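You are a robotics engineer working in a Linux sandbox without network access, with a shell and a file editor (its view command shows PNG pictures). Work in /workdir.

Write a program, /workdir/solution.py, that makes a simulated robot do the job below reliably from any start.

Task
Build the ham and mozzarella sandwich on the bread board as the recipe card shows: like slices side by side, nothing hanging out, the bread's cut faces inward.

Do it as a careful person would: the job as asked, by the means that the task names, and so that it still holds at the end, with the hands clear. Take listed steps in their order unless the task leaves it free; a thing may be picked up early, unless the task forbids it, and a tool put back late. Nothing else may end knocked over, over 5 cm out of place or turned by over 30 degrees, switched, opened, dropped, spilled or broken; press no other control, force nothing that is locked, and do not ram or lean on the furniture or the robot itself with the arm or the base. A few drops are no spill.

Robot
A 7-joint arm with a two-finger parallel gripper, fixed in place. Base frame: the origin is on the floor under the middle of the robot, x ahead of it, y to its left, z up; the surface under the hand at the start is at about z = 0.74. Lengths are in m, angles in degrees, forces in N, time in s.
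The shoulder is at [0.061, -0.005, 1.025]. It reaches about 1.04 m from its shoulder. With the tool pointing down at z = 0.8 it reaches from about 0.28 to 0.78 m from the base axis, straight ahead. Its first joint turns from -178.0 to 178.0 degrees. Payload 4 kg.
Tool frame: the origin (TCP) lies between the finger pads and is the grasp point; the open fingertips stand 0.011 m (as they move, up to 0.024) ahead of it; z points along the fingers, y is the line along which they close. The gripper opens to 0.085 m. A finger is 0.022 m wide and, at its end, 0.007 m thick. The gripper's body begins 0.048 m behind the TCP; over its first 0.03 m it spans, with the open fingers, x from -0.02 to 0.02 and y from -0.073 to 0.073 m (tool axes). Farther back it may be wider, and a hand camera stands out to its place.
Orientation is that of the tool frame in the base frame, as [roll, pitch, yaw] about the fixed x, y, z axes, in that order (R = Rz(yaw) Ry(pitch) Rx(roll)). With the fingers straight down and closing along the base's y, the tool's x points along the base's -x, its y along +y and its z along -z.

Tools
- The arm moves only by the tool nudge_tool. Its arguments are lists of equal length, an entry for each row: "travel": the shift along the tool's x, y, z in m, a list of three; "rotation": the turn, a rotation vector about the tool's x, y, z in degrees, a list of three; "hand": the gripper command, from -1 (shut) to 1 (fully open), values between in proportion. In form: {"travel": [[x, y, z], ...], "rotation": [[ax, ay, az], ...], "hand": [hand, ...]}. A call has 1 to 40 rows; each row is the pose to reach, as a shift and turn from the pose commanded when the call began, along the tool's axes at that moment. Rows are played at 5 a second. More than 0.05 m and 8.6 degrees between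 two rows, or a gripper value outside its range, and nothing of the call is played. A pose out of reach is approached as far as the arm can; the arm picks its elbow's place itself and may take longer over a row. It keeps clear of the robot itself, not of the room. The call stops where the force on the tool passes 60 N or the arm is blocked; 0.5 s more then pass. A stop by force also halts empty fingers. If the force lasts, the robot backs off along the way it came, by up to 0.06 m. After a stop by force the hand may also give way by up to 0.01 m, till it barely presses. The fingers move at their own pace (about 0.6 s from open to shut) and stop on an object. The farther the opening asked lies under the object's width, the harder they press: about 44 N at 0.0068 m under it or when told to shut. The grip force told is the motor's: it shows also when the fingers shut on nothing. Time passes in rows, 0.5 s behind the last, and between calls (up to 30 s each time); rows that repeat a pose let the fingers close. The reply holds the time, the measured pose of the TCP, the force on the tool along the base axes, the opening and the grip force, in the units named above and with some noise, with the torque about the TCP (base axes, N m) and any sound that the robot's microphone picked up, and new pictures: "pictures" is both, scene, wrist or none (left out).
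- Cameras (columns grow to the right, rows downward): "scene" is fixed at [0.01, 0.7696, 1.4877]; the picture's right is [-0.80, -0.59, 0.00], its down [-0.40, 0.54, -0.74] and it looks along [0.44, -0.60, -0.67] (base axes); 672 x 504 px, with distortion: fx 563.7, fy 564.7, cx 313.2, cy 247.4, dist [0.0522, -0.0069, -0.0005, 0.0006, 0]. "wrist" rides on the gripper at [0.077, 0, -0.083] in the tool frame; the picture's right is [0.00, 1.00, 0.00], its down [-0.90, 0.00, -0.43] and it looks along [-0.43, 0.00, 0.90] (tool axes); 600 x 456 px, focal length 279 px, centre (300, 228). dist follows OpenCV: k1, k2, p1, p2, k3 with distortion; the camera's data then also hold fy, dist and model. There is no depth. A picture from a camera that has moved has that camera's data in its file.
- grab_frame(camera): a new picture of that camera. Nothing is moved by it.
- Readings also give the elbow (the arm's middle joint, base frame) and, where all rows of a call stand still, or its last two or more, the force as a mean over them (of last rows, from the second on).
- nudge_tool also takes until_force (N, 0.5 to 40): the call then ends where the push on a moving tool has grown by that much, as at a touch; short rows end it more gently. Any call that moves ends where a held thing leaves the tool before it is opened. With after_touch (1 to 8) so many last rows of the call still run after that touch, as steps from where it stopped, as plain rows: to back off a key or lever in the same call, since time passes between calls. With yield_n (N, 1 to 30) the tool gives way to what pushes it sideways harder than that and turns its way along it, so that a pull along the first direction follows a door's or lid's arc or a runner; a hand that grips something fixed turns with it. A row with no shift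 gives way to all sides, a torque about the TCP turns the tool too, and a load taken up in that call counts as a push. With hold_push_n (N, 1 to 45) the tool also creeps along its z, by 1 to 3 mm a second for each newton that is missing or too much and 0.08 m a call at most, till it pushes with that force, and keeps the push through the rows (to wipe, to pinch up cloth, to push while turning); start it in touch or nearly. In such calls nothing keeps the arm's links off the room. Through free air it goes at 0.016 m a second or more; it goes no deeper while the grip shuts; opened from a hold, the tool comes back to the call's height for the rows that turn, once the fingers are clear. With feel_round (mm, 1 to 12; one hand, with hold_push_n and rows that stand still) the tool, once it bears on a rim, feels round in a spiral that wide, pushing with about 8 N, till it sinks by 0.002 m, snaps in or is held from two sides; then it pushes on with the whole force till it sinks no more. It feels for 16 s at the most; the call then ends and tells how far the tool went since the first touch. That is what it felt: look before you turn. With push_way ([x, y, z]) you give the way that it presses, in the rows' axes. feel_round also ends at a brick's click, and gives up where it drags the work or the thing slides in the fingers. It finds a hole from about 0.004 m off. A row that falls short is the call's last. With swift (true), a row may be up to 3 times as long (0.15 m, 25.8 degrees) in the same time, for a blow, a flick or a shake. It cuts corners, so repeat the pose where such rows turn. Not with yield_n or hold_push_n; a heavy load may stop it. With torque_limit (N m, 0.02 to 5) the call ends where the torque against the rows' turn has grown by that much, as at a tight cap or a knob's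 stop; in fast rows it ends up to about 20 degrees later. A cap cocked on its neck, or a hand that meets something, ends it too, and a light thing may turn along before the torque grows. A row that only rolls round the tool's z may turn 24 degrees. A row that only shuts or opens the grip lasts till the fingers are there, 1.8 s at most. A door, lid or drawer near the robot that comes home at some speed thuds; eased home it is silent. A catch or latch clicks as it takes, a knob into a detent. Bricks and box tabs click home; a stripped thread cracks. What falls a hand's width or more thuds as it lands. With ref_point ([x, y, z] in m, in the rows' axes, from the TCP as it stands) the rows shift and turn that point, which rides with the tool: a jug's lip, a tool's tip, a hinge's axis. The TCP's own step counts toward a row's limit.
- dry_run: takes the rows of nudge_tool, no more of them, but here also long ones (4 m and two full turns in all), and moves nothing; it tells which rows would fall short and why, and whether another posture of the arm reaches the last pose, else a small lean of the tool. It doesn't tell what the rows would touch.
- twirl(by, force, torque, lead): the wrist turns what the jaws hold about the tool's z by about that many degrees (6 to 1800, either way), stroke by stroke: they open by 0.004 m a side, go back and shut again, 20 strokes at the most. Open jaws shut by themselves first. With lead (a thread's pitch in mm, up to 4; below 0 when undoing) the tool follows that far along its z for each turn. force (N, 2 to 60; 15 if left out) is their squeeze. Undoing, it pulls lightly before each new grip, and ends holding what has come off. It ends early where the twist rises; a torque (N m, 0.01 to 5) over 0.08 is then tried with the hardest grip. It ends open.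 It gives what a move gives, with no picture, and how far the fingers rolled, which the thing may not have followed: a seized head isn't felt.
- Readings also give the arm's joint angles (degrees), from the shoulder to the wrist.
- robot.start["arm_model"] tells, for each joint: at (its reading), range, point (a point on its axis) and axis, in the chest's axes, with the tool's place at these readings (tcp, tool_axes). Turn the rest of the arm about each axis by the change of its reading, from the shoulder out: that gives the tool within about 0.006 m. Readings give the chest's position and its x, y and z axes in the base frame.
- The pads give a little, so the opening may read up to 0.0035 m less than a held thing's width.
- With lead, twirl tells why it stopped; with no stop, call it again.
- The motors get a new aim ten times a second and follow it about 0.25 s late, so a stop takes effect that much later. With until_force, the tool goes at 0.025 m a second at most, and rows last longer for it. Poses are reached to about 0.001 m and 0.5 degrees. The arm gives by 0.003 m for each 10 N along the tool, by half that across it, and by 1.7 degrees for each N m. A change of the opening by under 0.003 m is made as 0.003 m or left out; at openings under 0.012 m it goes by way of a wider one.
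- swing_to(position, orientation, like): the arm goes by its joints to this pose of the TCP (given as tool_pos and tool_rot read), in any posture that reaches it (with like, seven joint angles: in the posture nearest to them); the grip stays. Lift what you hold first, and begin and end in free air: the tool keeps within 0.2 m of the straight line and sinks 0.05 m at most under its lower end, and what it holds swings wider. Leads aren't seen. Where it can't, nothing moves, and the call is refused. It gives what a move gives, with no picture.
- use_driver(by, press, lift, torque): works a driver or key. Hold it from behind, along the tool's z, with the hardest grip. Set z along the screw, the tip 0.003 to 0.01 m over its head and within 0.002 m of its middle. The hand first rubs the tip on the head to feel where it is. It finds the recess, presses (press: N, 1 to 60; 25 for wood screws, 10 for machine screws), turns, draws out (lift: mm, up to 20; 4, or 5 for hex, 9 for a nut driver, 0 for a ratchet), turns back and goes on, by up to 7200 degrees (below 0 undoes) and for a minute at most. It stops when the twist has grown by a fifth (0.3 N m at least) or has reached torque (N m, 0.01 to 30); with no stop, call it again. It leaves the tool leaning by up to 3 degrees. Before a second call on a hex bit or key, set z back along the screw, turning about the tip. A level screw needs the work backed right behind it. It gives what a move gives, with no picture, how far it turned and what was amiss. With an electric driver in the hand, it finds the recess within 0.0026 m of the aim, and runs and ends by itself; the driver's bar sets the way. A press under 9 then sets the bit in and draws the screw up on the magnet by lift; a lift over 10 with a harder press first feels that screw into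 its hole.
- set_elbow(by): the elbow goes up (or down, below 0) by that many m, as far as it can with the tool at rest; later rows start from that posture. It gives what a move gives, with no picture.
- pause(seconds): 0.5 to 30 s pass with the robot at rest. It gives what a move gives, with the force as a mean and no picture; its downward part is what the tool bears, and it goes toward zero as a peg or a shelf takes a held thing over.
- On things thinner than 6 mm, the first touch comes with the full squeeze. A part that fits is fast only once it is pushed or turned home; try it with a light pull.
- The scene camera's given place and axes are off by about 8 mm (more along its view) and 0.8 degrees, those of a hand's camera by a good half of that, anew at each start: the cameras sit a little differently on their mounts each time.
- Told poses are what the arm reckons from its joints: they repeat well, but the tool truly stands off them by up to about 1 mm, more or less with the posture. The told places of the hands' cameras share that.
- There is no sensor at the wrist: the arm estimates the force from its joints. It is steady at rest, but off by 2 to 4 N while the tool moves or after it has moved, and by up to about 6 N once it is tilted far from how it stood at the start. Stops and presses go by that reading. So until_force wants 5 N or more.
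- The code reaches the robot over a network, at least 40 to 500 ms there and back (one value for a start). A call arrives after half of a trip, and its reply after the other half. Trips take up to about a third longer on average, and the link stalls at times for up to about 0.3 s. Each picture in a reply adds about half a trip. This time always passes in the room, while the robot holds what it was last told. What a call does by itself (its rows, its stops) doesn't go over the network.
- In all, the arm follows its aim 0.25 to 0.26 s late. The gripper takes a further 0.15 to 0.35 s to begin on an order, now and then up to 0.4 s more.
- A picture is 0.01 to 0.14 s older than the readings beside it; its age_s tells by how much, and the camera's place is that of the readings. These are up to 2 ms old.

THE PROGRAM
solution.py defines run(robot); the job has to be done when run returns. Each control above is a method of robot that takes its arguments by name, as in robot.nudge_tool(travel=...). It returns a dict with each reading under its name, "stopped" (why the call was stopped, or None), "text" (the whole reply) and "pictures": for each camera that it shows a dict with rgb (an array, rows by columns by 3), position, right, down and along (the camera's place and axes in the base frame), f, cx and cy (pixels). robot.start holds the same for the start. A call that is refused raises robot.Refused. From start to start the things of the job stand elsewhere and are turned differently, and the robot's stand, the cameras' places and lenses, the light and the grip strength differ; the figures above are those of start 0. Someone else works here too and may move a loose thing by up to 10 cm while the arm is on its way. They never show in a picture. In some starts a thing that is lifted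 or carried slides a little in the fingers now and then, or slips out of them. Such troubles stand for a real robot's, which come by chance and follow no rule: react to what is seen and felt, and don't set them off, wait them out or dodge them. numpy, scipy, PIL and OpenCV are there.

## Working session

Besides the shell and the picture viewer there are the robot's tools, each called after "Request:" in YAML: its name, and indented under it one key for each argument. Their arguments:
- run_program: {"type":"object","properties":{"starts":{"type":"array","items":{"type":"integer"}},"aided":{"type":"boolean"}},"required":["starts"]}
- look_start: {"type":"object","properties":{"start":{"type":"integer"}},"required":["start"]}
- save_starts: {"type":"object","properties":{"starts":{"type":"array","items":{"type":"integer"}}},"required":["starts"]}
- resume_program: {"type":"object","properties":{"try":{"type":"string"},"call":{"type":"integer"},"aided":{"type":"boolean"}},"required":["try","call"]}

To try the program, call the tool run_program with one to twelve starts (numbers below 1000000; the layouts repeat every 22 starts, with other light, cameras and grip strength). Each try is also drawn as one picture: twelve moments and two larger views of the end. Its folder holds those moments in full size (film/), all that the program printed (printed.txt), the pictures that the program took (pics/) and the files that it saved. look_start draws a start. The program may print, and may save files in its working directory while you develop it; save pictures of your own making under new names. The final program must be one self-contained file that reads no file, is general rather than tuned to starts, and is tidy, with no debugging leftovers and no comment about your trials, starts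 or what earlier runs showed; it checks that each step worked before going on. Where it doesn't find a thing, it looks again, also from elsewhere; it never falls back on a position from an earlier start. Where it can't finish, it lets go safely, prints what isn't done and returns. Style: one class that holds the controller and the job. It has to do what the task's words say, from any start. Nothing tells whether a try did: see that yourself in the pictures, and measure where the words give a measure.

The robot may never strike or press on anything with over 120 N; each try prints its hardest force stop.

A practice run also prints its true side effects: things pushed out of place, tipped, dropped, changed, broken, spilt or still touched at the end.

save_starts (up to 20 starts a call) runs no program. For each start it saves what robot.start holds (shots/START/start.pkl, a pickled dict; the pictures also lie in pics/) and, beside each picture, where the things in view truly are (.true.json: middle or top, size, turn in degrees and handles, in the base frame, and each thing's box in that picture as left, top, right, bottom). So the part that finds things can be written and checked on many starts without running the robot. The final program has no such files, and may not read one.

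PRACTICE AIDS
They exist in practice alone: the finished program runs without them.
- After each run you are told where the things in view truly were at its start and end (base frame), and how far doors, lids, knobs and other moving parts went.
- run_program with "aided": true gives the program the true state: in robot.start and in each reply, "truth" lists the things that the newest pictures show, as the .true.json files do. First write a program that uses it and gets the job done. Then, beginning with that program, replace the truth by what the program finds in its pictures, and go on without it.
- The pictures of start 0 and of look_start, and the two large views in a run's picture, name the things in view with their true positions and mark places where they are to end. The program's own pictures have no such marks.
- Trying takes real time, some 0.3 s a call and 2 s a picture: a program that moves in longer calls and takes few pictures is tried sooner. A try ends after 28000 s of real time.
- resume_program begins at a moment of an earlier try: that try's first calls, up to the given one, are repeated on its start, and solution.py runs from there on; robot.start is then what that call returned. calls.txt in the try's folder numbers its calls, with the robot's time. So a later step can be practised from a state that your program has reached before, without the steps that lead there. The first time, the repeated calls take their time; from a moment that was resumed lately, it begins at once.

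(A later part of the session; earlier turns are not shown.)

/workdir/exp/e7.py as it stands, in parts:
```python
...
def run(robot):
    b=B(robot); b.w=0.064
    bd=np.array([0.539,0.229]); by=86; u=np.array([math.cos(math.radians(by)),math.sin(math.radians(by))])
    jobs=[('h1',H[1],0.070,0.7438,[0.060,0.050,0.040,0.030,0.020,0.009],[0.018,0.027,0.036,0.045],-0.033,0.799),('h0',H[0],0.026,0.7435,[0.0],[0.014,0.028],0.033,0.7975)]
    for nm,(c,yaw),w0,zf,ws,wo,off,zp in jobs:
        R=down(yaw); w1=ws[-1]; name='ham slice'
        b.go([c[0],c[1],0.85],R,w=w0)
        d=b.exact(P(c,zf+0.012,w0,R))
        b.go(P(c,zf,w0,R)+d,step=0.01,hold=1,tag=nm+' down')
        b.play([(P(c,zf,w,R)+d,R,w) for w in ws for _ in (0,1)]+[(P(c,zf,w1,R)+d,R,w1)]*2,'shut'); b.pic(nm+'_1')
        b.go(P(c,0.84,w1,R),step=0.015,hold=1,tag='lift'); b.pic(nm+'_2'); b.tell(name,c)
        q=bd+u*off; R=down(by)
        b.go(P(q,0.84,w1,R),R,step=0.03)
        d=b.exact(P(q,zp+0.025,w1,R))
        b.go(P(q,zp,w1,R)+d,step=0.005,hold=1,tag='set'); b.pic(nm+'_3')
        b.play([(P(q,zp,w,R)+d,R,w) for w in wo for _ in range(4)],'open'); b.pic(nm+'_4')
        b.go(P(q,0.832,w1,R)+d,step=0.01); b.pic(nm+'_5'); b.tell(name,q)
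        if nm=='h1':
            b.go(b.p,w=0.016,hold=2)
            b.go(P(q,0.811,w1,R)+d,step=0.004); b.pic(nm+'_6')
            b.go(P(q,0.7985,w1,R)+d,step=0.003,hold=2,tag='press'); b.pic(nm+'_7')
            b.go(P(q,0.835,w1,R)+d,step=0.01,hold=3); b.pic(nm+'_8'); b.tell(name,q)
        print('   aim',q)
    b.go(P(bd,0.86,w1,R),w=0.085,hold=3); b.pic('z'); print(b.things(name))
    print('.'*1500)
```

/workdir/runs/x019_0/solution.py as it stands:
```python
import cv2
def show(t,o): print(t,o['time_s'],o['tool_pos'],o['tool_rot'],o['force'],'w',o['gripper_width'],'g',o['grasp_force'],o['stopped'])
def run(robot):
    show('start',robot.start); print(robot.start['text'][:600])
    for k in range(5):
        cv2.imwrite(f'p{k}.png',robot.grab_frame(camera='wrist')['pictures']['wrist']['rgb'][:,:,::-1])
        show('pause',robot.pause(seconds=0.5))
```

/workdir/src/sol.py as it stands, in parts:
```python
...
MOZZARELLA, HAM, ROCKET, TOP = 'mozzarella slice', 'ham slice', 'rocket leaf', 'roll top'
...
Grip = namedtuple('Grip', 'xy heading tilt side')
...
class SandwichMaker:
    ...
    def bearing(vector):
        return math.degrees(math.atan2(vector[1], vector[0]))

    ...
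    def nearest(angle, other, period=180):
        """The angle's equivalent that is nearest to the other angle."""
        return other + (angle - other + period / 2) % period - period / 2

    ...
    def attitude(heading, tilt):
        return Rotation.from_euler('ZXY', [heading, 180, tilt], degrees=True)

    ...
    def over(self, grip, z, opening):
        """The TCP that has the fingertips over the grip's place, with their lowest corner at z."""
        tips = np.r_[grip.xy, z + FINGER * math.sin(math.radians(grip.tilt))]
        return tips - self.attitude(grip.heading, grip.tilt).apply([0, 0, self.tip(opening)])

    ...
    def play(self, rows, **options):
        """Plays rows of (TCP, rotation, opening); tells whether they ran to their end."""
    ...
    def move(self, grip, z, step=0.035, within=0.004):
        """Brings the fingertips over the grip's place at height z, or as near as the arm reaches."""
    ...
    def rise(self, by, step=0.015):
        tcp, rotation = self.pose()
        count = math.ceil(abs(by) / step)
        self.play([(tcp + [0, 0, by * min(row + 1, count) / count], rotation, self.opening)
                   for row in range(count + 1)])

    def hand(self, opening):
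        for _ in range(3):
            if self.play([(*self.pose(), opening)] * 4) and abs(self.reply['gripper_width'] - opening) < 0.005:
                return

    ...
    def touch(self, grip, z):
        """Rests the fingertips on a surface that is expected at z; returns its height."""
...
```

View /workdir/my/b.png

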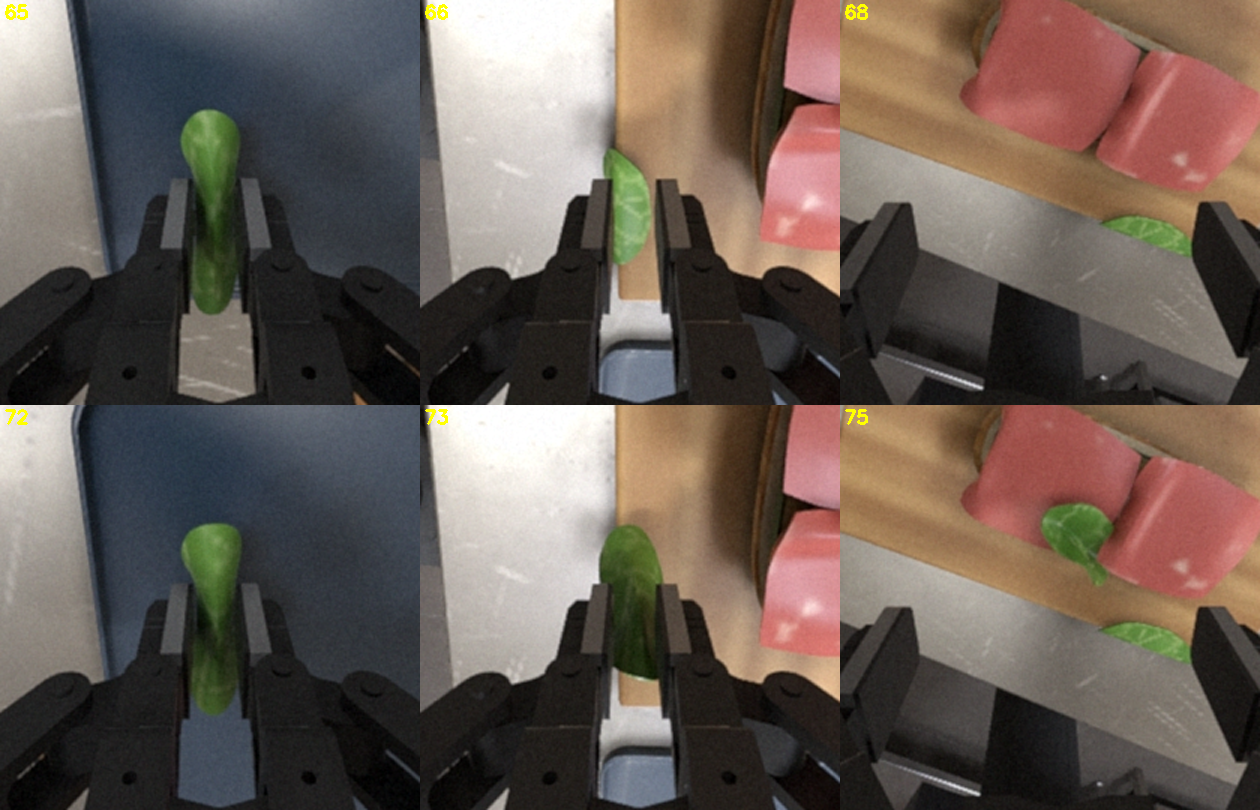

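```bash
cd /workdir
cat exp/r2.py; grep -n " 38[89]\.\| 39[0-3]\." runs/035_start18/calls.txt; grep -n " 399\.\| 40[0-2]\." runs/035_start19/calls.txt; grep calibrate runs/035_start1[89]/dev.txt; grep "survey" runs/035_start1[89]/dev.txt | head -3 | cut -c1-600
```

```text
CASES=[(-.0003,.014,2),(-.0003,.0115,2),(-.0006,.014,2)]
def run(robot):
    s=SandwichMaker(robot); k=[0]
    leaves=[t for t in robot.start['truth'] if t['name']==ROCKET]
    seed=int(leaves[0]['centre'][0]*1000)
    def truth(xy):
        o=robot.grab_frame(camera='wrist'); cv2.imwrite('w%03d.png'%k[0],o['pictures']['wrist']['rgb'][:,:,::-1]); k[0]+=1
        return min((t for t in o['truth'] if t['name']==ROCKET),key=lambda t:np.hypot(*(t['centre'][:2]-xy)))
    def grip(t):
        q=np.array(t['own_corners']); e=max([q[1]-q[0],q[2]-q[1]],key=np.linalg.norm)
        return Grip(np.array(t['centre'][:2]),s.nearest(s.bearing(e),60),0,0)
    home = s.attitude(90, 0).as_euler('xyz', degrees=True).tolist()
    s.reply = robot.swing_to(position=[0.52, 0, 1.04], orientation=home, like=[0, 25, 0, 85, 0, 70, 90])
    for i,t in enumerate(leaves):
        for rep in range(3):
            clear,narrow,n=CASES[(seed+i)%len(CASES)]
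            g=grip(t); s.opening=.044; s.move(g,.775,step=.045,within=.001)
            floor=s.touch(g,.744); R=s.attitude(g.heading,0); o=[]
            s.move(g,floor+clear,within=.0007)
            for w in np.linspace(.044,narrow,n)[1:]:
                t0=s.reply['time_s']; s.play([(s.over(g,floor+clear,w),R,w)]*2)
                o.append('%.1fs w%.1f z%.1f'%(s.reply['time_s']-t0,s.reply['gripper_width']*1000,(s.pose()[0][2]-s.tip(s.reply['gripper_width'])-.744)*1000))
            s.move(g,floor+.035,step=.015); a=truth(g.xy)
            s.move(g._replace(xy=g.xy+[-.15,.05],heading=g.heading-50),floor+.035,step=.03); s.move(g,floor+.035,step=.03); b=truth(g.xy)
            s.move(g,floor+.002,step=.005); s.hand(.044); s.rise(.04); t=truth(g.xy)
            print(rep,"c%.1f n%.1f fl%.1f"%(clear*1000,narrow*1000,(floor-.744)*1000),'|'.join(o),'z%.0f op%.2f z%.0f op%.2f laid z%.0f op%.2f'%tuple(v for x in(a,b,t) for v in((x['centre'][2]-.744)*1000,x['lies_open'])),file=open('o.txt','a'))
            if t['lies_open']<.9: break
    s.rise(.05)
267:267 389.0 s nudge_tool
268:268 389.2 s grab_frame
269:269 392.6 s nudge_tool
270:270 392.8 s grab_frame
265:265 399.4 s nudge_tool
266:266 399.5 s grab_frame
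267:267 402.3 s nudge_tool
268:268 402.5 s grab_frame
runs/035_start18/dev.txt:  63.7    > move<view<calibrate 12 miss [-0.1  0.3  1.6] F -1.5 cmd 85.0 w 85.1 g 0.2
runs/035_start18/dev.txt:  63.7   pic 9 view<calibrate<prepare roll bottom
runs/035_start18/dev.txt:  65.9    > move<view<calibrate 5 miss [-0.2  0.3 -0.5] F 0.3 cmd 85.0 w 85.1 g 0.0
runs/035_start18/dev.txt:  65.9   pic 10 view<calibrate<prepare roll bottom
runs/035_start18/dev.txt:  69.7    > move<view<calibrate 13 miss [-0.6  0.2 -0.4] F -1.9 cmd 85.0 w 85.1 g 0.2
runs/035_start18/dev.txt:  69.7   pic 11 view<calibrate<prepare roll bottom
runs/035_start18/dev.txt:  73.7    > move<view<calibrate 14 miss [ 0.3 -0.4  0.1] F -0.6 cmd 85.0 w 85.1 g 0.1
runs/035_start18/dev.txt:  73.7   pic 12 view<calibrate<prepare roll bottom
runs/035_start18/dev.txt:  76.8    > move<view<calibrate 10 miss [-0.7 -0.2 -0.1] F -1.4 cmd 85.0 w 85.1 g 0.0
runs/035_start18/dev.txt:  76.8   pic 13 view<calibrate<prepare roll bottom
runs/035_start18/dev.txt:  76.8 calibrate True [ 1.5 -3.8 -0. ] [ 0.2  -0.09  0.1 ] table 0.7398184427617133
runs/035_start19/dev.txt:  64.0    > move<view<calibrate 13 miss [0.7 0.6 0.6] F -0.4 cmd 85.0 w 85.3 g 0.1
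runs/035_start19/dev.txt:  64.0   pic 9 view<calibrate<prepare roll bottom
runs/035_start19/dev.txt:  66.3    > move<view<calibrate 5 miss [0.1 0.3 0.2] F 0.3 cmd 85.0 w 85.3 g 0.0
runs/035_start19/dev.txt:  66.3   pic 10 view<calibrate<prepare roll bottom
runs/035_start19/dev.txt:  70.4    > move<view<calibrate 14 miss [-0.3 -0.7 -0.1] F -1.0 cmd 85.0 w 85.3 g 0.1
runs/035_start19/dev.txt:  70.4   pic 11 view<calibrate<prepare roll bottom
runs/035_start19/dev.txt:  74.4    > move<view<calibrate 13 miss [ 0.3  1.2 -1. ] F -0.5 cmd 85.0 w 85.3 g 0.1
runs/035_start19/dev.txt:  74.4   pic 12 view<calibrate<prepare roll bottom
runs/035_start19/dev.txt:  77.5    > move<view<calibrate 9 miss [-0.5 -1.   0.5] F -0.7 cmd 85.0 w 85.3 g 0.1
runs/035_start19/dev.txt:  77.5   pic 13 view<calibrate<prepare roll bottom
runs/035_start19/dev.txt:  77.5 calibrate True [ -1.1   4.5 -10.4] [ 0.1  -0.03  0.07] table 0.7400184427617134
runs/035_start18/dev.txt:  15.8    > move<view<survey 12 miss [-0.5 -0.3 -0.6] F -0.9 cmd 85.0 w 85.1 g 0.1
runs/035_start18/dev.txt:  15.8   pic 0 view<survey<prepare roll bottom
runs/035_start18/dev.txt:  19.9    > move<view<survey 5 miss [ 1.3  0.4 -0. ] F -2.8 cmd 85.0 w 85.1 g 0.0
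```

```bash
cd /workdir; cat > exp/r3.py <<'E'


import os
CASES=[.0135,.009,.0065,.004]
def run(robot):
    s=SandwichMaker(robot); k=[0]
    leaves=[t for t in robot.start['truth'] if t['name']==ROCKET]
    seed=os.urandom(1)[0]
    def truth(xy):
        o=robot.grab_frame(camera='wrist'); cv2.imwrite('w%03d.png'%k[0],o['pictures']['wrist']['rgb'][:,:,::-1]); k[0]+=1
        return min((t for t in o['truth'] if t['name']==ROCKET),key=lambda t:np.hypot(*(t['centre'][:2]-xy)))
    def grip(t):
        q=np.array(t['own_corners']); e=max([q[1]-q[0],q[2]-q[1]],key=np.linalg.norm)
        return Grip(np.array(t['centre'][:2]),s.nearest(s.bearing(e),60),0,0)
    home = s.attitude(90, 0).as_euler('xyz', degrees=True).tolist()
    s.reply = robot.swing_to(position=[0.52, 0, 1.04], orientation=home, like=[0, 25, 0, 85, 0, 70, 90])
    for i,t in enumerate(leaves):
        narrow=CASES[(seed+2*i)%len(CASES)]
        for rep in range(3):
            g=grip(t); s.opening=.044; s.move(g,.775,step=.045,within=.001)
            floor=s.touch(g,.744); R=s.attitude(g.heading,0)
            t0=s.reply['time_s']; s.play([(s.over(g,floor-.0003,narrow),R,narrow)]*2)
            o='%.1fs w%.1f'%(s.reply['time_s']-t0,s.reply['gripper_width']*1000)
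            s.move(g,floor+.033,step=.015); a=truth(g.xy)
            for j in range(2):
                s.move(g._replace(xy=g.xy+[-.02,.02],heading=g.heading-70),floor+.033,step=.03); s.move(g._replace(xy=g.xy+[-.02,0]),floor+.06,step=.015)
            s.move(g,floor+.033,step=.03); b=truth(g.xy)
            s.move(g,floor+.002,step=.005); s.hand(.044); s.rise(.04); t=truth(g.xy)
            print('n%.1f'%(narrow*1000),rep,o,'z%.0f op%.2f z%.0f op%.2f laid z%.0f op%.2f'%tuple(v for x,z in((a,.777),(b,.777),(t,.744)) for v in((x['centre'][2]-z)*1000,x['lies_open'])),'k',k[0]-1,file=open('o.txt','a'))
            if t['lies_open']<.8: break
    s.rise(.05)
E
cat src/sol.py exp/r3.py > solution.py; python3 -c "import solution"
```

```text
(no output)
```

Request:
run_program:
  starts: [18,19,18,19,18,19]
  aided: true

```text
start 18: the program ran to its end; ended at 188 s after 113 calls; force stops 0; side effects: none; picture: runs/036_start18/film.png
truly, at the start (base frame, m): roll bottom middle [0.465, 0.509, 0.753], turned -88.0 degrees; courgette slice middle [0.635, 0.516, 0.747], turned -88.0 degrees; tomato slice middle [0.436, -0.033, 0.748], turned -36.0 degrees; tomato slice middle [0.443, -0.14, 0.748], turned 14.0 degrees; mozzarella slice middle [0.507, -0.028, 0.749]; mozzarella slice middle [0.515, -0.136, 0.749]; ham slice middle [0.585, -0.023, 0.745], its own corners [[0.556, 0.007, 0.745], [0.56, -0.056, 0.745], [0.615, -0.053, 0.745], [0.611, 0.012, 0.745]], 100% lying open; ham slice middle [0.592, -0.13, 0.745], its own corners [[0.562, -0.1, 0.745], [0.567, -0.164, 0.745], [0.622, -0.16, 0.745], [0.618, -0.096, 0.745]], 100% lying open; rocket leaf middle [0.655, -0.018, 0.745], its own corners [[0.641, 0.005, 0.745], [0.644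, -0.043, 0.745], [0.67, -0.042, 0.745], [0.667, 0.008, 0.745]], 100% lying open; rocket leaf middle [0.662, -0.126, 0.745], its own corners [[0.647, -0.102, 0.746], [0.651, -0.151, 0.746], [0.676, -0.149, 0.746], [0.674, -0.1, 0.746]], 100% lying open; roll top middle [0.55, 0.513, 0.756], turned -88.0 degrees; bread board middle [0.554, 0.214, 0.748], turned 178.0 degrees; blue platter middle [0.552, -0.079, 0.745], turned -86.0 degrees
truly, at the end (base frame, m): roll bottom middle [0.465, 0.509, 0.753], turned -88.0 degrees; courgette slice middle [0.635, 0.516, 0.747], turned -88.0 degrees; tomato slice middle [0.436, -0.033, 0.748], turned -36.0 degrees; tomato slice middle [0.443, -0.14, 0.748], turned 14.0 degrees; mozzarella slice middle [0.508, -0.028, 0.749]; mozzarella slice middle [0.515, -0.136, 0.749]; ham slice middle [0.585, -0.023, 0.745], its own corners [[0.556, 0.007, 0.745], [0.56, -0.056, 0.745], [0.615, -0.053, 0.745], [0.611, 0.012, 0.745]], 100% lying open; ham slice middle [0.592, -0.13, 0.745], its own corners [[0.562, -0.1, 0.745], [0.567, -0.164, 0.745], [0.622, -0.16, 0.745], [0.618, -0.096, 0.745]], 100% lying open; rocket leaf middle [0.656, -0.017, 0.751], its own corners [[0.646, 0.007, 0.751], [0.649, -0.041, 0.748], [0.666, -0.041, 0.748], [0.662, 0.008, 0.75]], 85% lying open; rocket leaf middle [0.648, -0.125, 0.751], its own corners [[0.639, -0.1, 0.752], [0.639, -0.149, 0.748], [0.658, -0.149, 0.748], [0.657, -0.101, 0.752]], 85% lying open; roll top middle [0.55, 0.513, 0.756], turned -88.0 degrees; bread board middle [0.554, 0.214, 0.748], turned 178.0 degrees; blue platter middle [0.552, -0.079, 0.745], turned -86.0 degrees; recipe card middle [0.888, 0.131, 0.873], turned -93.0 degrees

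start 19: the program ran to its end; ended at 133 s after 74 calls; force stops 0; side effects: none; picture: runs/036_start19/film.png
truly, at the start (base frame, m): roll bottom middle [0.491, 0.585, 0.753], turned -98.0 degrees; courgette slice middle [0.659, 0.56, 0.747], turned -98.0 degrees; tomato slice middle [0.519, -0.017, 0.748], turned -37.0 degrees; tomato slice middle [0.525, -0.125, 0.748], turned 13.0 degrees; mozzarella slice middle [0.591, -0.012, 0.749]; mozzarella slice middle [0.598, -0.12, 0.749]; ham slice middle [0.669, -0.008, 0.745], its own corners [[0.639, 0.022, 0.745], [0.643, -0.042, 0.745], [0.698, -0.039, 0.745], [0.695, 0.026, 0.745]], 100% lying open; ham slice middle [0.675, -0.116, 0.745], its own corners [[0.645, -0.085, 0.745], [0.649, -0.149, 0.745], [0.704, -0.146, 0.745], [0.701, -0.082, 0.745]], 100% lying open; rocket leaf middle [0.739, -0.004, 0.745], its own corners [[0.724, 0.019, 0.745], [0.727, -0.029, 0.745], [0.753, -0.028, 0.745], [0.75, 0.021, 0.745]], 100% lying open; rocket leaf middle [0.745, -0.112, 0.745], its own corners [[0.73, -0.088, 0.746], [0.733, -0.137, 0.746], [0.759, -0.135, 0.746], [0.757, -0.086, 0.746]], 100% lying open; roll top middle [0.575, 0.572, 0.756], turned -98.0 degrees; bread board middle [0.555, 0.245, 0.748], turned -84.0 degrees; blue platter middle [0.635, -0.064, 0.745], turned -87.0 degrees
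truly, at the end (base frame, m): roll bottom middle [0.491, 0.585, 0.753], turned -98.0 degrees; tomato slice middle [0.519, -0.017, 0.748], turned -37.0 degrees; tomato slice middle [0.525, -0.125, 0.748], turned 13.0 degrees; mozzarella slice middle [0.591, -0.012, 0.749]; mozzarella slice middle [0.598, -0.12, 0.749]; ham slice middle [0.669, -0.008, 0.745], its own corners [[0.639, 0.022, 0.745], [0.643, -0.042, 0.745], [0.698, -0.039, 0.745], [0.695, 0.026, 0.745]], 100% lying open; ham slice middle [0.675, -0.116, 0.745], its own corners [[0.645, -0.085, 0.745], [0.649, -0.149, 0.745], [0.704, -0.146, 0.745], [0.701, -0.082, 0.745]], 100% lying open; rocket leaf middle [0.736, 0.019, 0.751], its own corners [[0.757, 0.033, 0.749], [0.71, 0.022, 0.748], [0.714, 0.004, 0.748], [0.762, 0.016, 0.749]], 94% lying open; rocket leaf middle [0.745, -0.111, 0.752], its own corners [[0.736, -0.086, 0.75], [0.736, -0.135, 0.749], [0.753, -0.136, 0.75], [0.753, -0.087, 0.751]], 72% lying open; bread board middle [0.555, 0.245, 0.748], turned -84.0 degrees; blue platter middle [0.635, -0.064, 0.745], turned -87.0 degrees
```

```bash
cd /workdir; for d in runs/036_*; do echo $d; cat $d/o.txt; done
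```

```text
runs/036_start18
n4.0 0 1.6s w4.4 z8 op0.53 z7 op0.60 laid z7 op0.85 k 2
n4.0 1 1.6s w2.3 z8 op0.43 z8 op0.43 laid z7 op0.83 k 5
n4.0 2 1.5s w3.9 z9 op0.40 z8 op0.49 laid z7 op0.85 k 8
n9.0 0 1.7s w8.0 z8 op0.55 z6 op0.59 laid z7 op1.00 k 11
n9.0 1 1.5s w8.5 z8 op0.61 z6 op0.63 laid z7 op1.00 k 14
n9.0 2 1.1s w2.8 z7 op0.61 z-6 op0.44 laid z7 op0.85 k 17
runs/036_start19
n9.0 0 1.6s w8.0 z8 op0.53 z6 op0.60 laid z6 op1.00 k 2
n9.0 1 1.1s w8.8 z8 op0.55 z6 op0.57 laid z6 op1.00 k 5
n9.0 2 1.5s w9.7 z8 op0.55 z-26 op0.91 laid z7 op0.94 k 8
n4.0 0 1.6s w3.2 z9 op0.44 z10 op0.41 laid z8 op0.72 k 11
```

```bash
cd /workdir; for d in runs/035_* runs/03[01]_*; do echo -n "$d: "; grep "in_hand.*lies_open" $d/dev.txt | grep -v "g [2-9][0-9]\." | awk '{for(i=1;i<=NF;i++){if($i=="z"){if(a=="")a=$(i+1); else b=$(i+1)}; if($i=="w")w=$(i+1)}; printf "w%.0f:%+.0f/%.2f ",w*1000,(b-a)*1000,$NF; a=""}'; echo; done; for d in runs/035_*; do echo -n "$d: "; grep "in_hand" $d/dev.txt | grep -v lies_open | sed 's/.*true-\[ *\([-0-9.]*\) *\([-0-9.]*\).*/\1/' | tr '\n' ' '; grep -m1 "cmd 0.0 w 2" $d/dev.txt | awk '{print "g",$NF}'; done
```

```text
runs/035_start13: w13:+9/0.66 w13:+10/0.74 w14:+7/0.76 w14:+7/0.68 
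runs/035_start15: w13:+9/0.70 w13:+10/0.74 w14:+8/0.65 w14:+8/0.68 
runs/035_start17: w11:+8/0.59 w11:+8/0.63 w13:+9/0.68 w13:+10/0.70 
runs/035_start18: w14:+8/0.74 w14:-2/0.46 w13:-8/0.44 w13:-69/1.00 w14:+9/0.68 w14:+10/0.70 w13:-69/0.96 w12:-69/1.00 w14:-29/0.98 w12:-7/0.59 w12:-67/1.00 w12:-73/1.00 w13:+8/0.72 w13:+8/0.72 
runs/035_start19: w14:+7/0.72 w14:-64/0.94 w14:+7/0.72 w14:-8/0.41 w14:-64/0.87 w14:+8/0.72 w14:+7/0.74 
runs/035_start20: w13:+8/0.74 w13:+8/0.74 w14:+9/0.72 w14:+11/0.68 
runs/035_start21: w13:+10/0.77 w13:+10/0.70 w14:+5/0.79 w14:+4/0.81 
runs/035_start6: w11:+8/0.65 w11:+9/0.65 w14:+10/0.72 w14:+10/0.70 
runs/030_start1: w16:+11/0.74 w16:+10/0.72 w14:+9/0.72 w14:+7/0.70 
runs/030_start11: w14:+8/0.72 w14:+8/0.68 w13:+10/0.70 w13:+9/0.70 
runs/030_start14: w16:+8/0.74 w16:+8/0.76 w15:+10/0.70 w15:+11/0.74 
runs/030_start16: w16:+9/0.81 w16:+8/0.79 w14:+10/0.72 w14:+9/0.70 
runs/030_start5: w16:+9/0.70 w16:+7/0.76 w16:+9/0.77 w16:+7/0.77 
runs/030_start7: w13:+8/0.72 w13:+8/0.65 w14:+10/0.70 w14:+9/0.68 
runs/031_start10: w13:+9/0.76 w13:+8/0.74 w14:+9/0.72 w14:+9/0.72 
runs/031_start12: w16:+9/0.77 w16:+8/0.77 w15:+7/0.79 w15:+7/0.74 
runs/031_start13: w15:+10/0.72 w15:+9/0.79 w16:+11/0.44 w16:+10/0.35 w14:-12/1.00 w14:-12/1.00 
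runs/031_start15: w14:+10/0.72 w14:+8/0.74 w14:+13/0.35 w14:+11/0.33 
runs/031_start3: w16:+9/0.74 w16:+8/0.83 w15:+10/0.74 w15:+10/0.74 
runs/031_start6: w14:+9/0.68 w14:+9/0.70 w16:+10/0.72 w16:+11/0.79 w16:-41/0.91 
runs/031_start8: w15:+9/0.76 w15:+9/0.70 w15:+10/0.74 w15:+10/0.74 
runs/031_start9: w13:+10/0.72 w13:+10/0.68 w12:+9/0.70 w12:+8/0.70 
runs/035_start13: 0.3 0.2 -0.7 0.1 0.5 1. 0.8 1. -0.3 -0.5 0.4 -0. 0. -0.5 g 36.4
runs/035_start15: -0.1 -0.1 0.7 0.2 1.6 1. 1.7 1.9 -0.2 -0.3 1.1 0.7 -0.2 0.2 g 35.6
runs/035_start17: -0.4 0.2 -1. -1.1 -0.6 -1. -0.7 -0.7 -1.9 -1.2 0.2 0.7 0.8 23.9 0.3 -0.2 g 27.0
runs/035_start18: 1.4 1. -0.9 -0.4 -2.3 -2. -1.5 -1.6 -0.7 -0.7 -0.9 -0.8 0.5 0.3 g 44.7
runs/035_start19: -0.8 -0.2 -0.9 -0.6 0.4 0.7 0.4 0.6 0.6 0.1 0.4 1. g 30.8
runs/035_start20: 1.4 1. 0.5 0.6 1.2 0.7 0.5 0.2 1.8 1.7 -0.3 -1. 1.2 1.1 g 39.8
runs/035_start21: 1. -0.7 1.7 0.2 -1.5 -1.1 -1.6 -1.6 -2. -2.2 -1.9 -1.8 1.5 0. g 29.6
runs/035_start6: -0.8 1.3 -0.7 0.7 0.2 1. 0.9 0.9 -0.7 0.7 -1.2 -0.1 0.1 2. g 39.3
```

```bash
cd /workdir; python3 - <<'E'
s=open('exp/r3.py').read()
s=s.replace("CASES=[.0135,.009,.0065,.004]","CASES=[(.0135,-.0003),(.0135,-.0018)]").replace("narrow=CASES[(seed+2*i)%len(CASES)]","narrow,clear=CASES[(seed+i)%len(CASES)]")
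s=s.replace("floor-.0003,narrow","floor+clear,narrow").replace("print('n%.1f'%(narrow*1000),rep","print('n%.1f c%.1f fl%.1f'%(narrow*1000,clear*1000,floor*1000-744),rep").replace("range(3)","range(4)")
open('exp/r4.py','w').write(s)
E
cat src/sol.py exp/r4.py > solution.py; python3 -c "import solution"
```

```text
(no output)
```

Request:
run_program:
  starts: [18,19,40,41]
  aided: true

```text
start 18: the program ran to its end; ended at 244 s after 148 calls; force stops 0; side effects: none; picture: runs/037_start18/film.png
truly, at the start (base frame, m): roll bottom middle [0.465, 0.509, 0.753], turned -88.0 degrees; courgette slice middle [0.635, 0.516, 0.747], turned -88.0 degrees; tomato slice middle [0.436, -0.033, 0.748], turned -36.0 degrees; tomato slice middle [0.443, -0.14, 0.748], turned 14.0 degrees; mozzarella slice middle [0.507, -0.028, 0.749]; mozzarella slice middle [0.515, -0.136, 0.749]; ham slice middle [0.585, -0.023, 0.745], its own corners [[0.556, 0.007, 0.745], [0.56, -0.056, 0.745], [0.615, -0.053, 0.745], [0.611, 0.012, 0.745]], 100% lying open; ham slice middle [0.592, -0.13, 0.745], its own corners [[0.562, -0.1, 0.745], [0.567, -0.164, 0.745], [0.622, -0.16, 0.745], [0.618, -0.096, 0.745]], 100% lying open; rocket leaf middle [0.655, -0.018, 0.745], its own corners [[0.641, 0.005, 0.745], [0.644, -0.043, 0.745], [0.67, -0.042, 0.745], [0.667, 0.008, 0.745]], 100% lying open; rocket leaf middle [0.662, -0.126, 0.745], its own corners [[0.647, -0.102, 0.746], [0.651, -0.151, 0.746], [0.676, -0.149, 0.746], [0.674, -0.1, 0.746]], 100% lying open; roll top middle [0.55, 0.513, 0.756], turned -88.0 degrees; bread board middle [0.554, 0.214, 0.748], turned 178.0 degrees; blue platter middle [0.552, -0.079, 0.745], turned -86.0 degrees
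truly, at the end (base frame, m): roll bottom middle [0.465, 0.509, 0.753], turned -88.0 degrees; courgette slice middle [0.635, 0.516, 0.747], turned -88.0 degrees; tomato slice middle [0.436, -0.033, 0.748], turned -36.0 degrees; tomato slice middle [0.443, -0.14, 0.748], turned 14.0 degrees; mozzarella slice middle [0.507, -0.028, 0.749]; mozzarella slice middle [0.515, -0.136, 0.749]; ham slice middle [0.613, -0.018, 0.745], its own corners [[0.586, 0.014, 0.745], [0.585, -0.049, 0.745], [0.64, -0.051, 0.745], [0.642, 0.014, 0.745]], 100% lying open; ham slice middle [0.592, -0.13, 0.745], its own corners [[0.562, -0.1, 0.745], [0.567, -0.164, 0.745], [0.622, -0.16, 0.745], [0.618, -0.096, 0.745]], 100% lying open; rocket leaf middle [0.674, -0.014, 0.75], its own corners [[0.662, -0.037, 0.75], [0.67, 0.01, 0.747], [0.683, 0.007, 0.759], [0.68, -0.036, 0.755]], 81% lying open; rocket leaf middle [0.652, -0.08, 0.747], its own corners [[0.679, -0.077, 0.745], [0.633, -0.062, 0.747], [0.625, -0.085, 0.747], [0.672, -0.1, 0.747]], 100% lying open; roll top middle [0.55, 0.513, 0.756], turned -88.0 degrees; bread board middle [0.554, 0.214, 0.748], turned 178.0 degrees; blue platter middle [0.552, -0.079, 0.745], turned -86.0 degrees; recipe card middle [0.888, 0.131, 0.873], turned -93.0 degrees

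start 19: the program ran to its end; ended at 251 s after 148 calls; force stops 0; side effects: none; picture: runs/037_start19/film.png
truly, at the start (base frame, m): roll bottom middle [0.491, 0.585, 0.753], turned -98.0 degrees; courgette slice middle [0.659, 0.56, 0.747], turned -98.0 degrees; tomato slice middle [0.519, -0.017, 0.748], turned -37.0 degrees; tomato slice middle [0.525, -0.125, 0.748], turned 13.0 degrees; mozzarella slice middle [0.591, -0.012, 0.749]; mozzarella slice middle [0.598, -0.12, 0.749]; ham slice middle [0.669, -0.008, 0.745], its own corners [[0.639, 0.022, 0.745], [0.643, -0.042, 0.745], [0.698, -0.039, 0.745], [0.695, 0.026, 0.745]], 100% lying open; ham slice middle [0.675, -0.116, 0.745], its own corners [[0.645, -0.085, 0.745], [0.649, -0.149, 0.745], [0.704, -0.146, 0.745], [0.701, -0.082, 0.745]], 100% lying open; rocket leaf middle [0.739, -0.004, 0.745], its own corners [[0.724, 0.019, 0.745], [0.727, -0.029, 0.745], [0.753, -0.028, 0.745], [0.75, 0.021, 0.745]], 100% lying open; rocket leaf middle [0.745, -0.112, 0.745], its own corners [[0.73, -0.088, 0.746], [0.733, -0.137, 0.746], [0.759, -0.135, 0.746], [0.757, -0.086, 0.746]], 100% lying open; roll top middle [0.575, 0.572, 0.756], turned -98.0 degrees; bread board middle [0.555, 0.245, 0.748], turned -84.0 degrees; blue platter middle [0.635, -0.064, 0.745], turned -87.0 degrees
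truly, at the end (base frame, m): roll bottom middle [0.491, 0.585, 0.753], turned -98.0 degrees; courgette slice middle [0.659, 0.56, 0.747], turned -98.0 degrees; tomato slice middle [0.52, -0.016, 0.748], turned -37.0 degrees; tomato slice middle [0.526, -0.124, 0.748], turned 13.0 degrees; mozzarella slice middle [0.592, -0.012, 0.749]; mozzarella slice middle [0.599, -0.12, 0.749]; ham slice middle [0.67, -0.008, 0.745], its own corners [[0.641, 0.022, 0.745], [0.644, -0.041, 0.745], [0.7, -0.039, 0.745], [0.696, 0.026, 0.745]], 100% lying open; ham slice middle [0.684, -0.108, 0.745], its own corners [[0.657, -0.075, 0.745], [0.657, -0.14, 0.745], [0.711, -0.141, 0.745], [0.713, -0.076, 0.745]], 100% lying open; rocket leaf middle [0.746, 0.025, 0.748], its own corners [[0.744, -0.002, 0.751], [0.727, 0.043, 0.751], [0.749, 0.052, 0.747], [0.766, 0.006, 0.748]], 100% lying open; rocket leaf middle [0.706, -0.036, 0.751], its own corners [[0.695, -0.011, 0.749], [0.697, -0.06, 0.75], [0.717, -0.06, 0.75], [0.718, -0.011, 0.747]], 100% lying open; bread board middle [0.555, 0.245, 0.748], turned -84.0 degrees; blue platter middle [0.636, -0.064, 0.745], turned -87.0 degrees

start 40: the program ran to its end; ended at 258 s after 148 calls; force stops 0; side effects: none; picture: runs/037_start40/film.png
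truly, at the start (base frame, m): roll bottom middle [0.465, 0.509, 0.753], turned -88.0 degrees; courgette slice middle [0.635, 0.516, 0.747], turned -88.0 degrees; tomato slice middle [0.436, -0.033, 0.748], turned -36.0 degrees; tomato slice middle [0.443, -0.14, 0.748], turned 14.0 degrees; mozzarella slice middle [0.507, -0.028, 0.749]; mozzarella slice middle [0.515, -0.136, 0.749]; ham slice middle [0.585, -0.023, 0.745], its own corners [[0.556, 0.007, 0.745], [0.56, -0.056, 0.745], [0.615, -0.053, 0.745], [0.611, 0.012, 0.745]], 100% lying open; ham slice middle [0.592, -0.13, 0.745], its own corners [[0.562, -0.1, 0.745], [0.567, -0.164, 0.745], [0.622, -0.16, 0.745], [0.618, -0.096, 0.745]], 100% lying open; rocket leaf middle [0.655, -0.018, 0.745], its own corners [[0.641, 0.005, 0.745], [0.644, -0.043, 0.745], [0.67, -0.042, 0.745], [0.667, 0.008, 0.745]], 100% lying open; rocket leaf middle [0.662, -0.126, 0.745], its own corners [[0.647, -0.102, 0.746], [0.651, -0.151, 0.746], [0.676, -0.149, 0.746], [0.674, -0.1, 0.746]], 100% lying open; roll top middle [0.55, 0.513, 0.756], turned -88.0 degrees; bread board middle [0.554, 0.214, 0.748], turned 178.0 degrees; blue platter middle [0.552, -0.079, 0.745], turned -86.0 degrees
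truly, at the end (base frame, m): roll bottom middle [0.465, 0.509, 0.753], turned -88.0 degrees; courgette slice middle [0.635, 0.516, 0.747], turned -88.0 degrees; tomato slice middle [0.436, -0.033, 0.748], turned -36.0 degrees; tomato slice middle [0.443, -0.14, 0.748], turned 14.0 degrees; mozzarella slice middle [0.508, -0.028, 0.749]; mozzarella slice middle [0.515, -0.136, 0.749]; ham slice middle [0.584, -0.023, 0.745], its own corners [[0.555, 0.007, 0.745], [0.559, -0.056, 0.745], [0.614, -0.053, 0.745], [0.61, 0.011, 0.745]], 100% lying open; ham slice middle [0.6, -0.131, 0.745], its own corners [[0.569, -0.101, 0.745], [0.575, -0.165, 0.745], [0.63, -0.16, 0.745], [0.625, -0.096, 0.746]], 100% lying open; rocket leaf middle [0.634, -0.016, 0.749], its own corners [[0.631, 0.01, 0.749], [0.618, -0.037, 0.748], [0.639, -0.043, 0.747], [0.649, 0.005, 0.747]], 100% lying open; rocket leaf middle [0.619, -0.082, 0.75], its own corners [[0.609, -0.057, 0.748], [0.607, -0.106, 0.75], [0.629, -0.106, 0.749], [0.631, -0.058, 0.749]], 100% lying open; roll top middle [0.55, 0.513, 0.756], turned -88.0 degrees; bread board middle [0.554, 0.214, 0.748], turned 178.0 degrees; blue platter middle [0.552, -0.079, 0.745], turned -86.0 degrees; recipe card middle [0.888, 0.131, 0.873], turned -93.0 degrees

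start 41: the program ran to its end; ended at 229 s after 150 calls; force stops 0; side effects: none; picture: runs/037_start41/film.png
truly, at the start (base frame, m): roll bottom middle [0.491, 0.585, 0.753], turned -98.0 degrees; courgette slice middle [0.659, 0.56, 0.747], turned -98.0 degrees; tomato slice middle [0.519, -0.017, 0.748], turned -37.0 degrees; tomato slice middle [0.525, -0.125, 0.748], turned 13.0 degrees; mozzarella slice middle [0.591, -0.012, 0.749]; mozzarella slice middle [0.598, -0.12, 0.749]; ham slice middle [0.669, -0.008, 0.745], its own corners [[0.639, 0.022, 0.745], [0.643, -0.042, 0.745], [0.698, -0.039, 0.745], [0.695, 0.026, 0.745]], 100% lying open; ham slice middle [0.675, -0.116, 0.745], its own corners [[0.645, -0.085, 0.745], [0.649, -0.149, 0.745], [0.704, -0.146, 0.745], [0.701, -0.082, 0.745]], 100% lying open; rocket leaf middle [0.739, -0.004, 0.745], its own corners [[0.724, 0.019, 0.745], [0.727, -0.029, 0.745], [0.753, -0.028, 0.745], [0.75, 0.021, 0.745]], 100% lying open; rocket leaf middle [0.745, -0.112, 0.745], its own corners [[0.73, -0.088, 0.746], [0.733, -0.137, 0.746], [0.759, -0.135, 0.746], [0.757, -0.086, 0.746]], 100% lying open; roll top middle [0.575, 0.572, 0.756], turned -98.0 degrees; bread board middle [0.555, 0.245, 0.748], turned -84.0 degrees
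truly, at the end (base frame, m): roll bottom middle [0.491, 0.585, 0.753], turned -98.0 degrees; courgette slice middle [0.659, 0.56, 0.747], turned -98.0 degrees; tomato slice middle [0.519, -0.017, 0.748], turned -37.0 degrees; tomato slice middle [0.525, -0.125, 0.748], turned 13.0 degrees; mozzarella slice middle [0.591, -0.012, 0.749]; mozzarella slice middle [0.598, -0.12, 0.749]; ham slice middle [0.669, -0.008, 0.745], its own corners [[0.64, 0.022, 0.745], [0.643, -0.041, 0.745], [0.699, -0.039, 0.745], [0.695, 0.026, 0.745]], 100% lying open; ham slice middle [0.67, -0.116, 0.745], its own corners [[0.658, -0.075, 0.745], [0.632, -0.134, 0.745], [0.682, -0.156, 0.745], [0.708, -0.099, 0.745]], 100% lying open; rocket leaf middle [0.734, -0.033, 0.748], its own corners [[0.715, -0.013, 0.746], [0.73, -0.059, 0.748], [0.752, -0.053, 0.746], [0.737, -0.006, 0.747]], 100% lying open; rocket leaf middle [0.695, -0.096, 0.754], its own corners [[0.712, -0.077, 0.745], [0.669, -0.098, 0.754], [0.679, -0.117, 0.757], [0.722, -0.093, 0.751]], 100% lying open; roll top middle [0.575, 0.572, 0.756], turned -98.0 degrees; bread board middle [0.555, 0.245, 0.748], turned -84.0 degrees; blue platter middle [0.635, -0.064, 0.745], turned -87.0 degrees
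```

```bash
cd /workdir; for d in runs/037_*; do echo $d; cat $d/o.txt; done
```

```text
runs/037_start18
n13.5 c-0.3 fl0.3 0 1.5s w13.1 z10 op0.64 z9 op0.60 laid z5 op1.00 k 2
n13.5 c-0.3 fl0.1 1 1.5s w13.1 z7 op0.68 z-27 op0.94 laid z6 op0.94 k 5
n13.5 c-0.3 fl1.7 2 1.0s w13.1 z-27 op0.79 z-27 op0.79 laid z5 op0.89 k 8
n13.5 c-0.3 fl1.8 3 1.0s w13.1 z-26 op0.87 z-26 op0.87 laid z6 op0.81 k 11
n13.5 c-1.8 fl0.1 0 1.1s w13.1 z7 op0.79 z6 op0.76 laid z6 op1.00 k 14
n13.5 c-1.8 fl0.1 1 1.5s w13.1 z7 op0.74 z-6 op0.46 laid z5 op1.00 k 17
n13.5 c-1.8 fl0.1 2 1.5s w13.1 z7 op0.72 z-28 op1.00 laid z5 op1.00 k 20
n13.5 c-1.8 fl0.2 3 1.5s w13.6 z7 op0.76 z-28 op1.00 laid z3 op1.00 k 23
runs/037_start19
n13.5 c-1.8 fl0.1 0 1.6s w13.2 z7 op0.72 z8 op0.72 laid z5 op1.00 k 2
n13.5 c-1.8 fl0.3 1 1.0s w13.2 z7 op0.66 z7 op0.68 laid z5 op1.00 k 5
n13.5 c-1.8 fl0.2 2 1.6s w13.2 z7 op0.66 z-5 op0.60 laid z5 op0.94 k 8
n13.5 c-1.8 fl0.3 3 1.1s w13.2 z-27 op1.00 z-27 op1.00 laid z4 op1.00 k 11
n13.5 c-0.3 fl-0.0 0 1.1s w13.2 z8 op0.72 z7 op0.74 laid z6 op1.00 k 14
n13.5 c-0.3 fl0.2 1 1.6s w13.2 z8 op0.70 z-6 op0.52 laid z5 op1.00 k 17
n13.5 c-0.3 fl0.2 2 1.1s w13.2 z-6 op0.46 z-27 op1.00 laid z6 op1.00 k 20
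n13.5 c-0.3 fl1.6 3 1.6s w13.2 z-7 op0.46 z-26 op1.00 laid z7 op1.00 k 23
runs/037_start40
n13.5 c-0.3 fl-0.7 0 1.6s w14.1 z-28 op0.98 z-28 op0.98 laid z5 op1.00 k 2
n13.5 c-0.3 fl1.0 1 1.2s w13.6 z-28 op0.96 z-28 op0.96 laid z5 op0.98 k 5
n13.5 c-0.3 fl0.9 2 1.6s w13.6 z-28 op0.98 z-28 op0.98 laid z5 op1.00 k 8
n13.5 c-0.3 fl-0.8 3 1.6s w13.6 z-28 op0.98 z-28 op0.98 laid z5 op1.00 k 11
n13.5 c-1.8 fl-0.3 0 1.2s w11.5 z8 op0.61 z8 op0.72 laid z6 op1.00 k 14
n13.5 c-1.8 fl-0.8 1 1.1s w13.1 z7 op0.68 z-27 op0.98 laid z6 op1.00 k 17
n13.5 c-1.8 fl-0.7 2 1.2s w13.6 z7 op0.72 z-26 op0.98 laid z7 op1.00 k 20
n13.5 c-1.8 fl1.1 3 1.1s w13.6 z7 op0.70 z-26 op1.00 laid z6 op1.00 k 23
runs/037_start41
n13.5 c-0.3 fl-0.0 0 1.5s w13.2 z10 op0.70 z9 op0.70 laid z5 op1.00 k 2
n13.5 c-0.3 fl0.1 1 1.0s w13.2 z8 op0.77 z6 op0.72 laid z5 op1.00 k 5
n13.5 c-0.3 fl0.1 2 1.0s w13.2 z7 op0.68 z-5 op0.49 laid z5 op1.00 k 8
n13.5 c-0.3 fl-0.0 3 1.5s w13.2 z-6 op0.45 z-28 op0.96 laid z4 op1.00 k 11
n13.5 c-1.8 fl0.2 0 1.5s w13.2 z7 op0.72 z8 op0.79 laid z5 op1.00 k 14
n13.5 c-1.8 fl-0.1 1 1.0s w13.2 z6 op0.65 z-7 op0.52 laid z5 op1.00 k 17
n13.5 c-1.8 fl-0.1 2 1.0s w13.6 z5 op0.63 z-26 op1.00 laid z7 op1.00 k 20
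n13.5 c-1.8 fl1.6 3 1.5s w13.6 z14 op0.68 z15 op0.68 laid z10 op1.00 k 23
```

```bash
cd /workdir; sed -i 's/^CASES=.*/CASES=[(.007,-.0015),(.005,-.0015)]/; s/range(4)/range(3)/; s/lies_open.\]<.8/lies_open'"'"']<.6/' exp/r4.py; cat src/sol.py exp/r4.py > solution.py; python3 -c "import solution"; grep -n "lies_open.\]<" exp/r4.py
```

```text
30:            if t['lies_open']<.6: break
```

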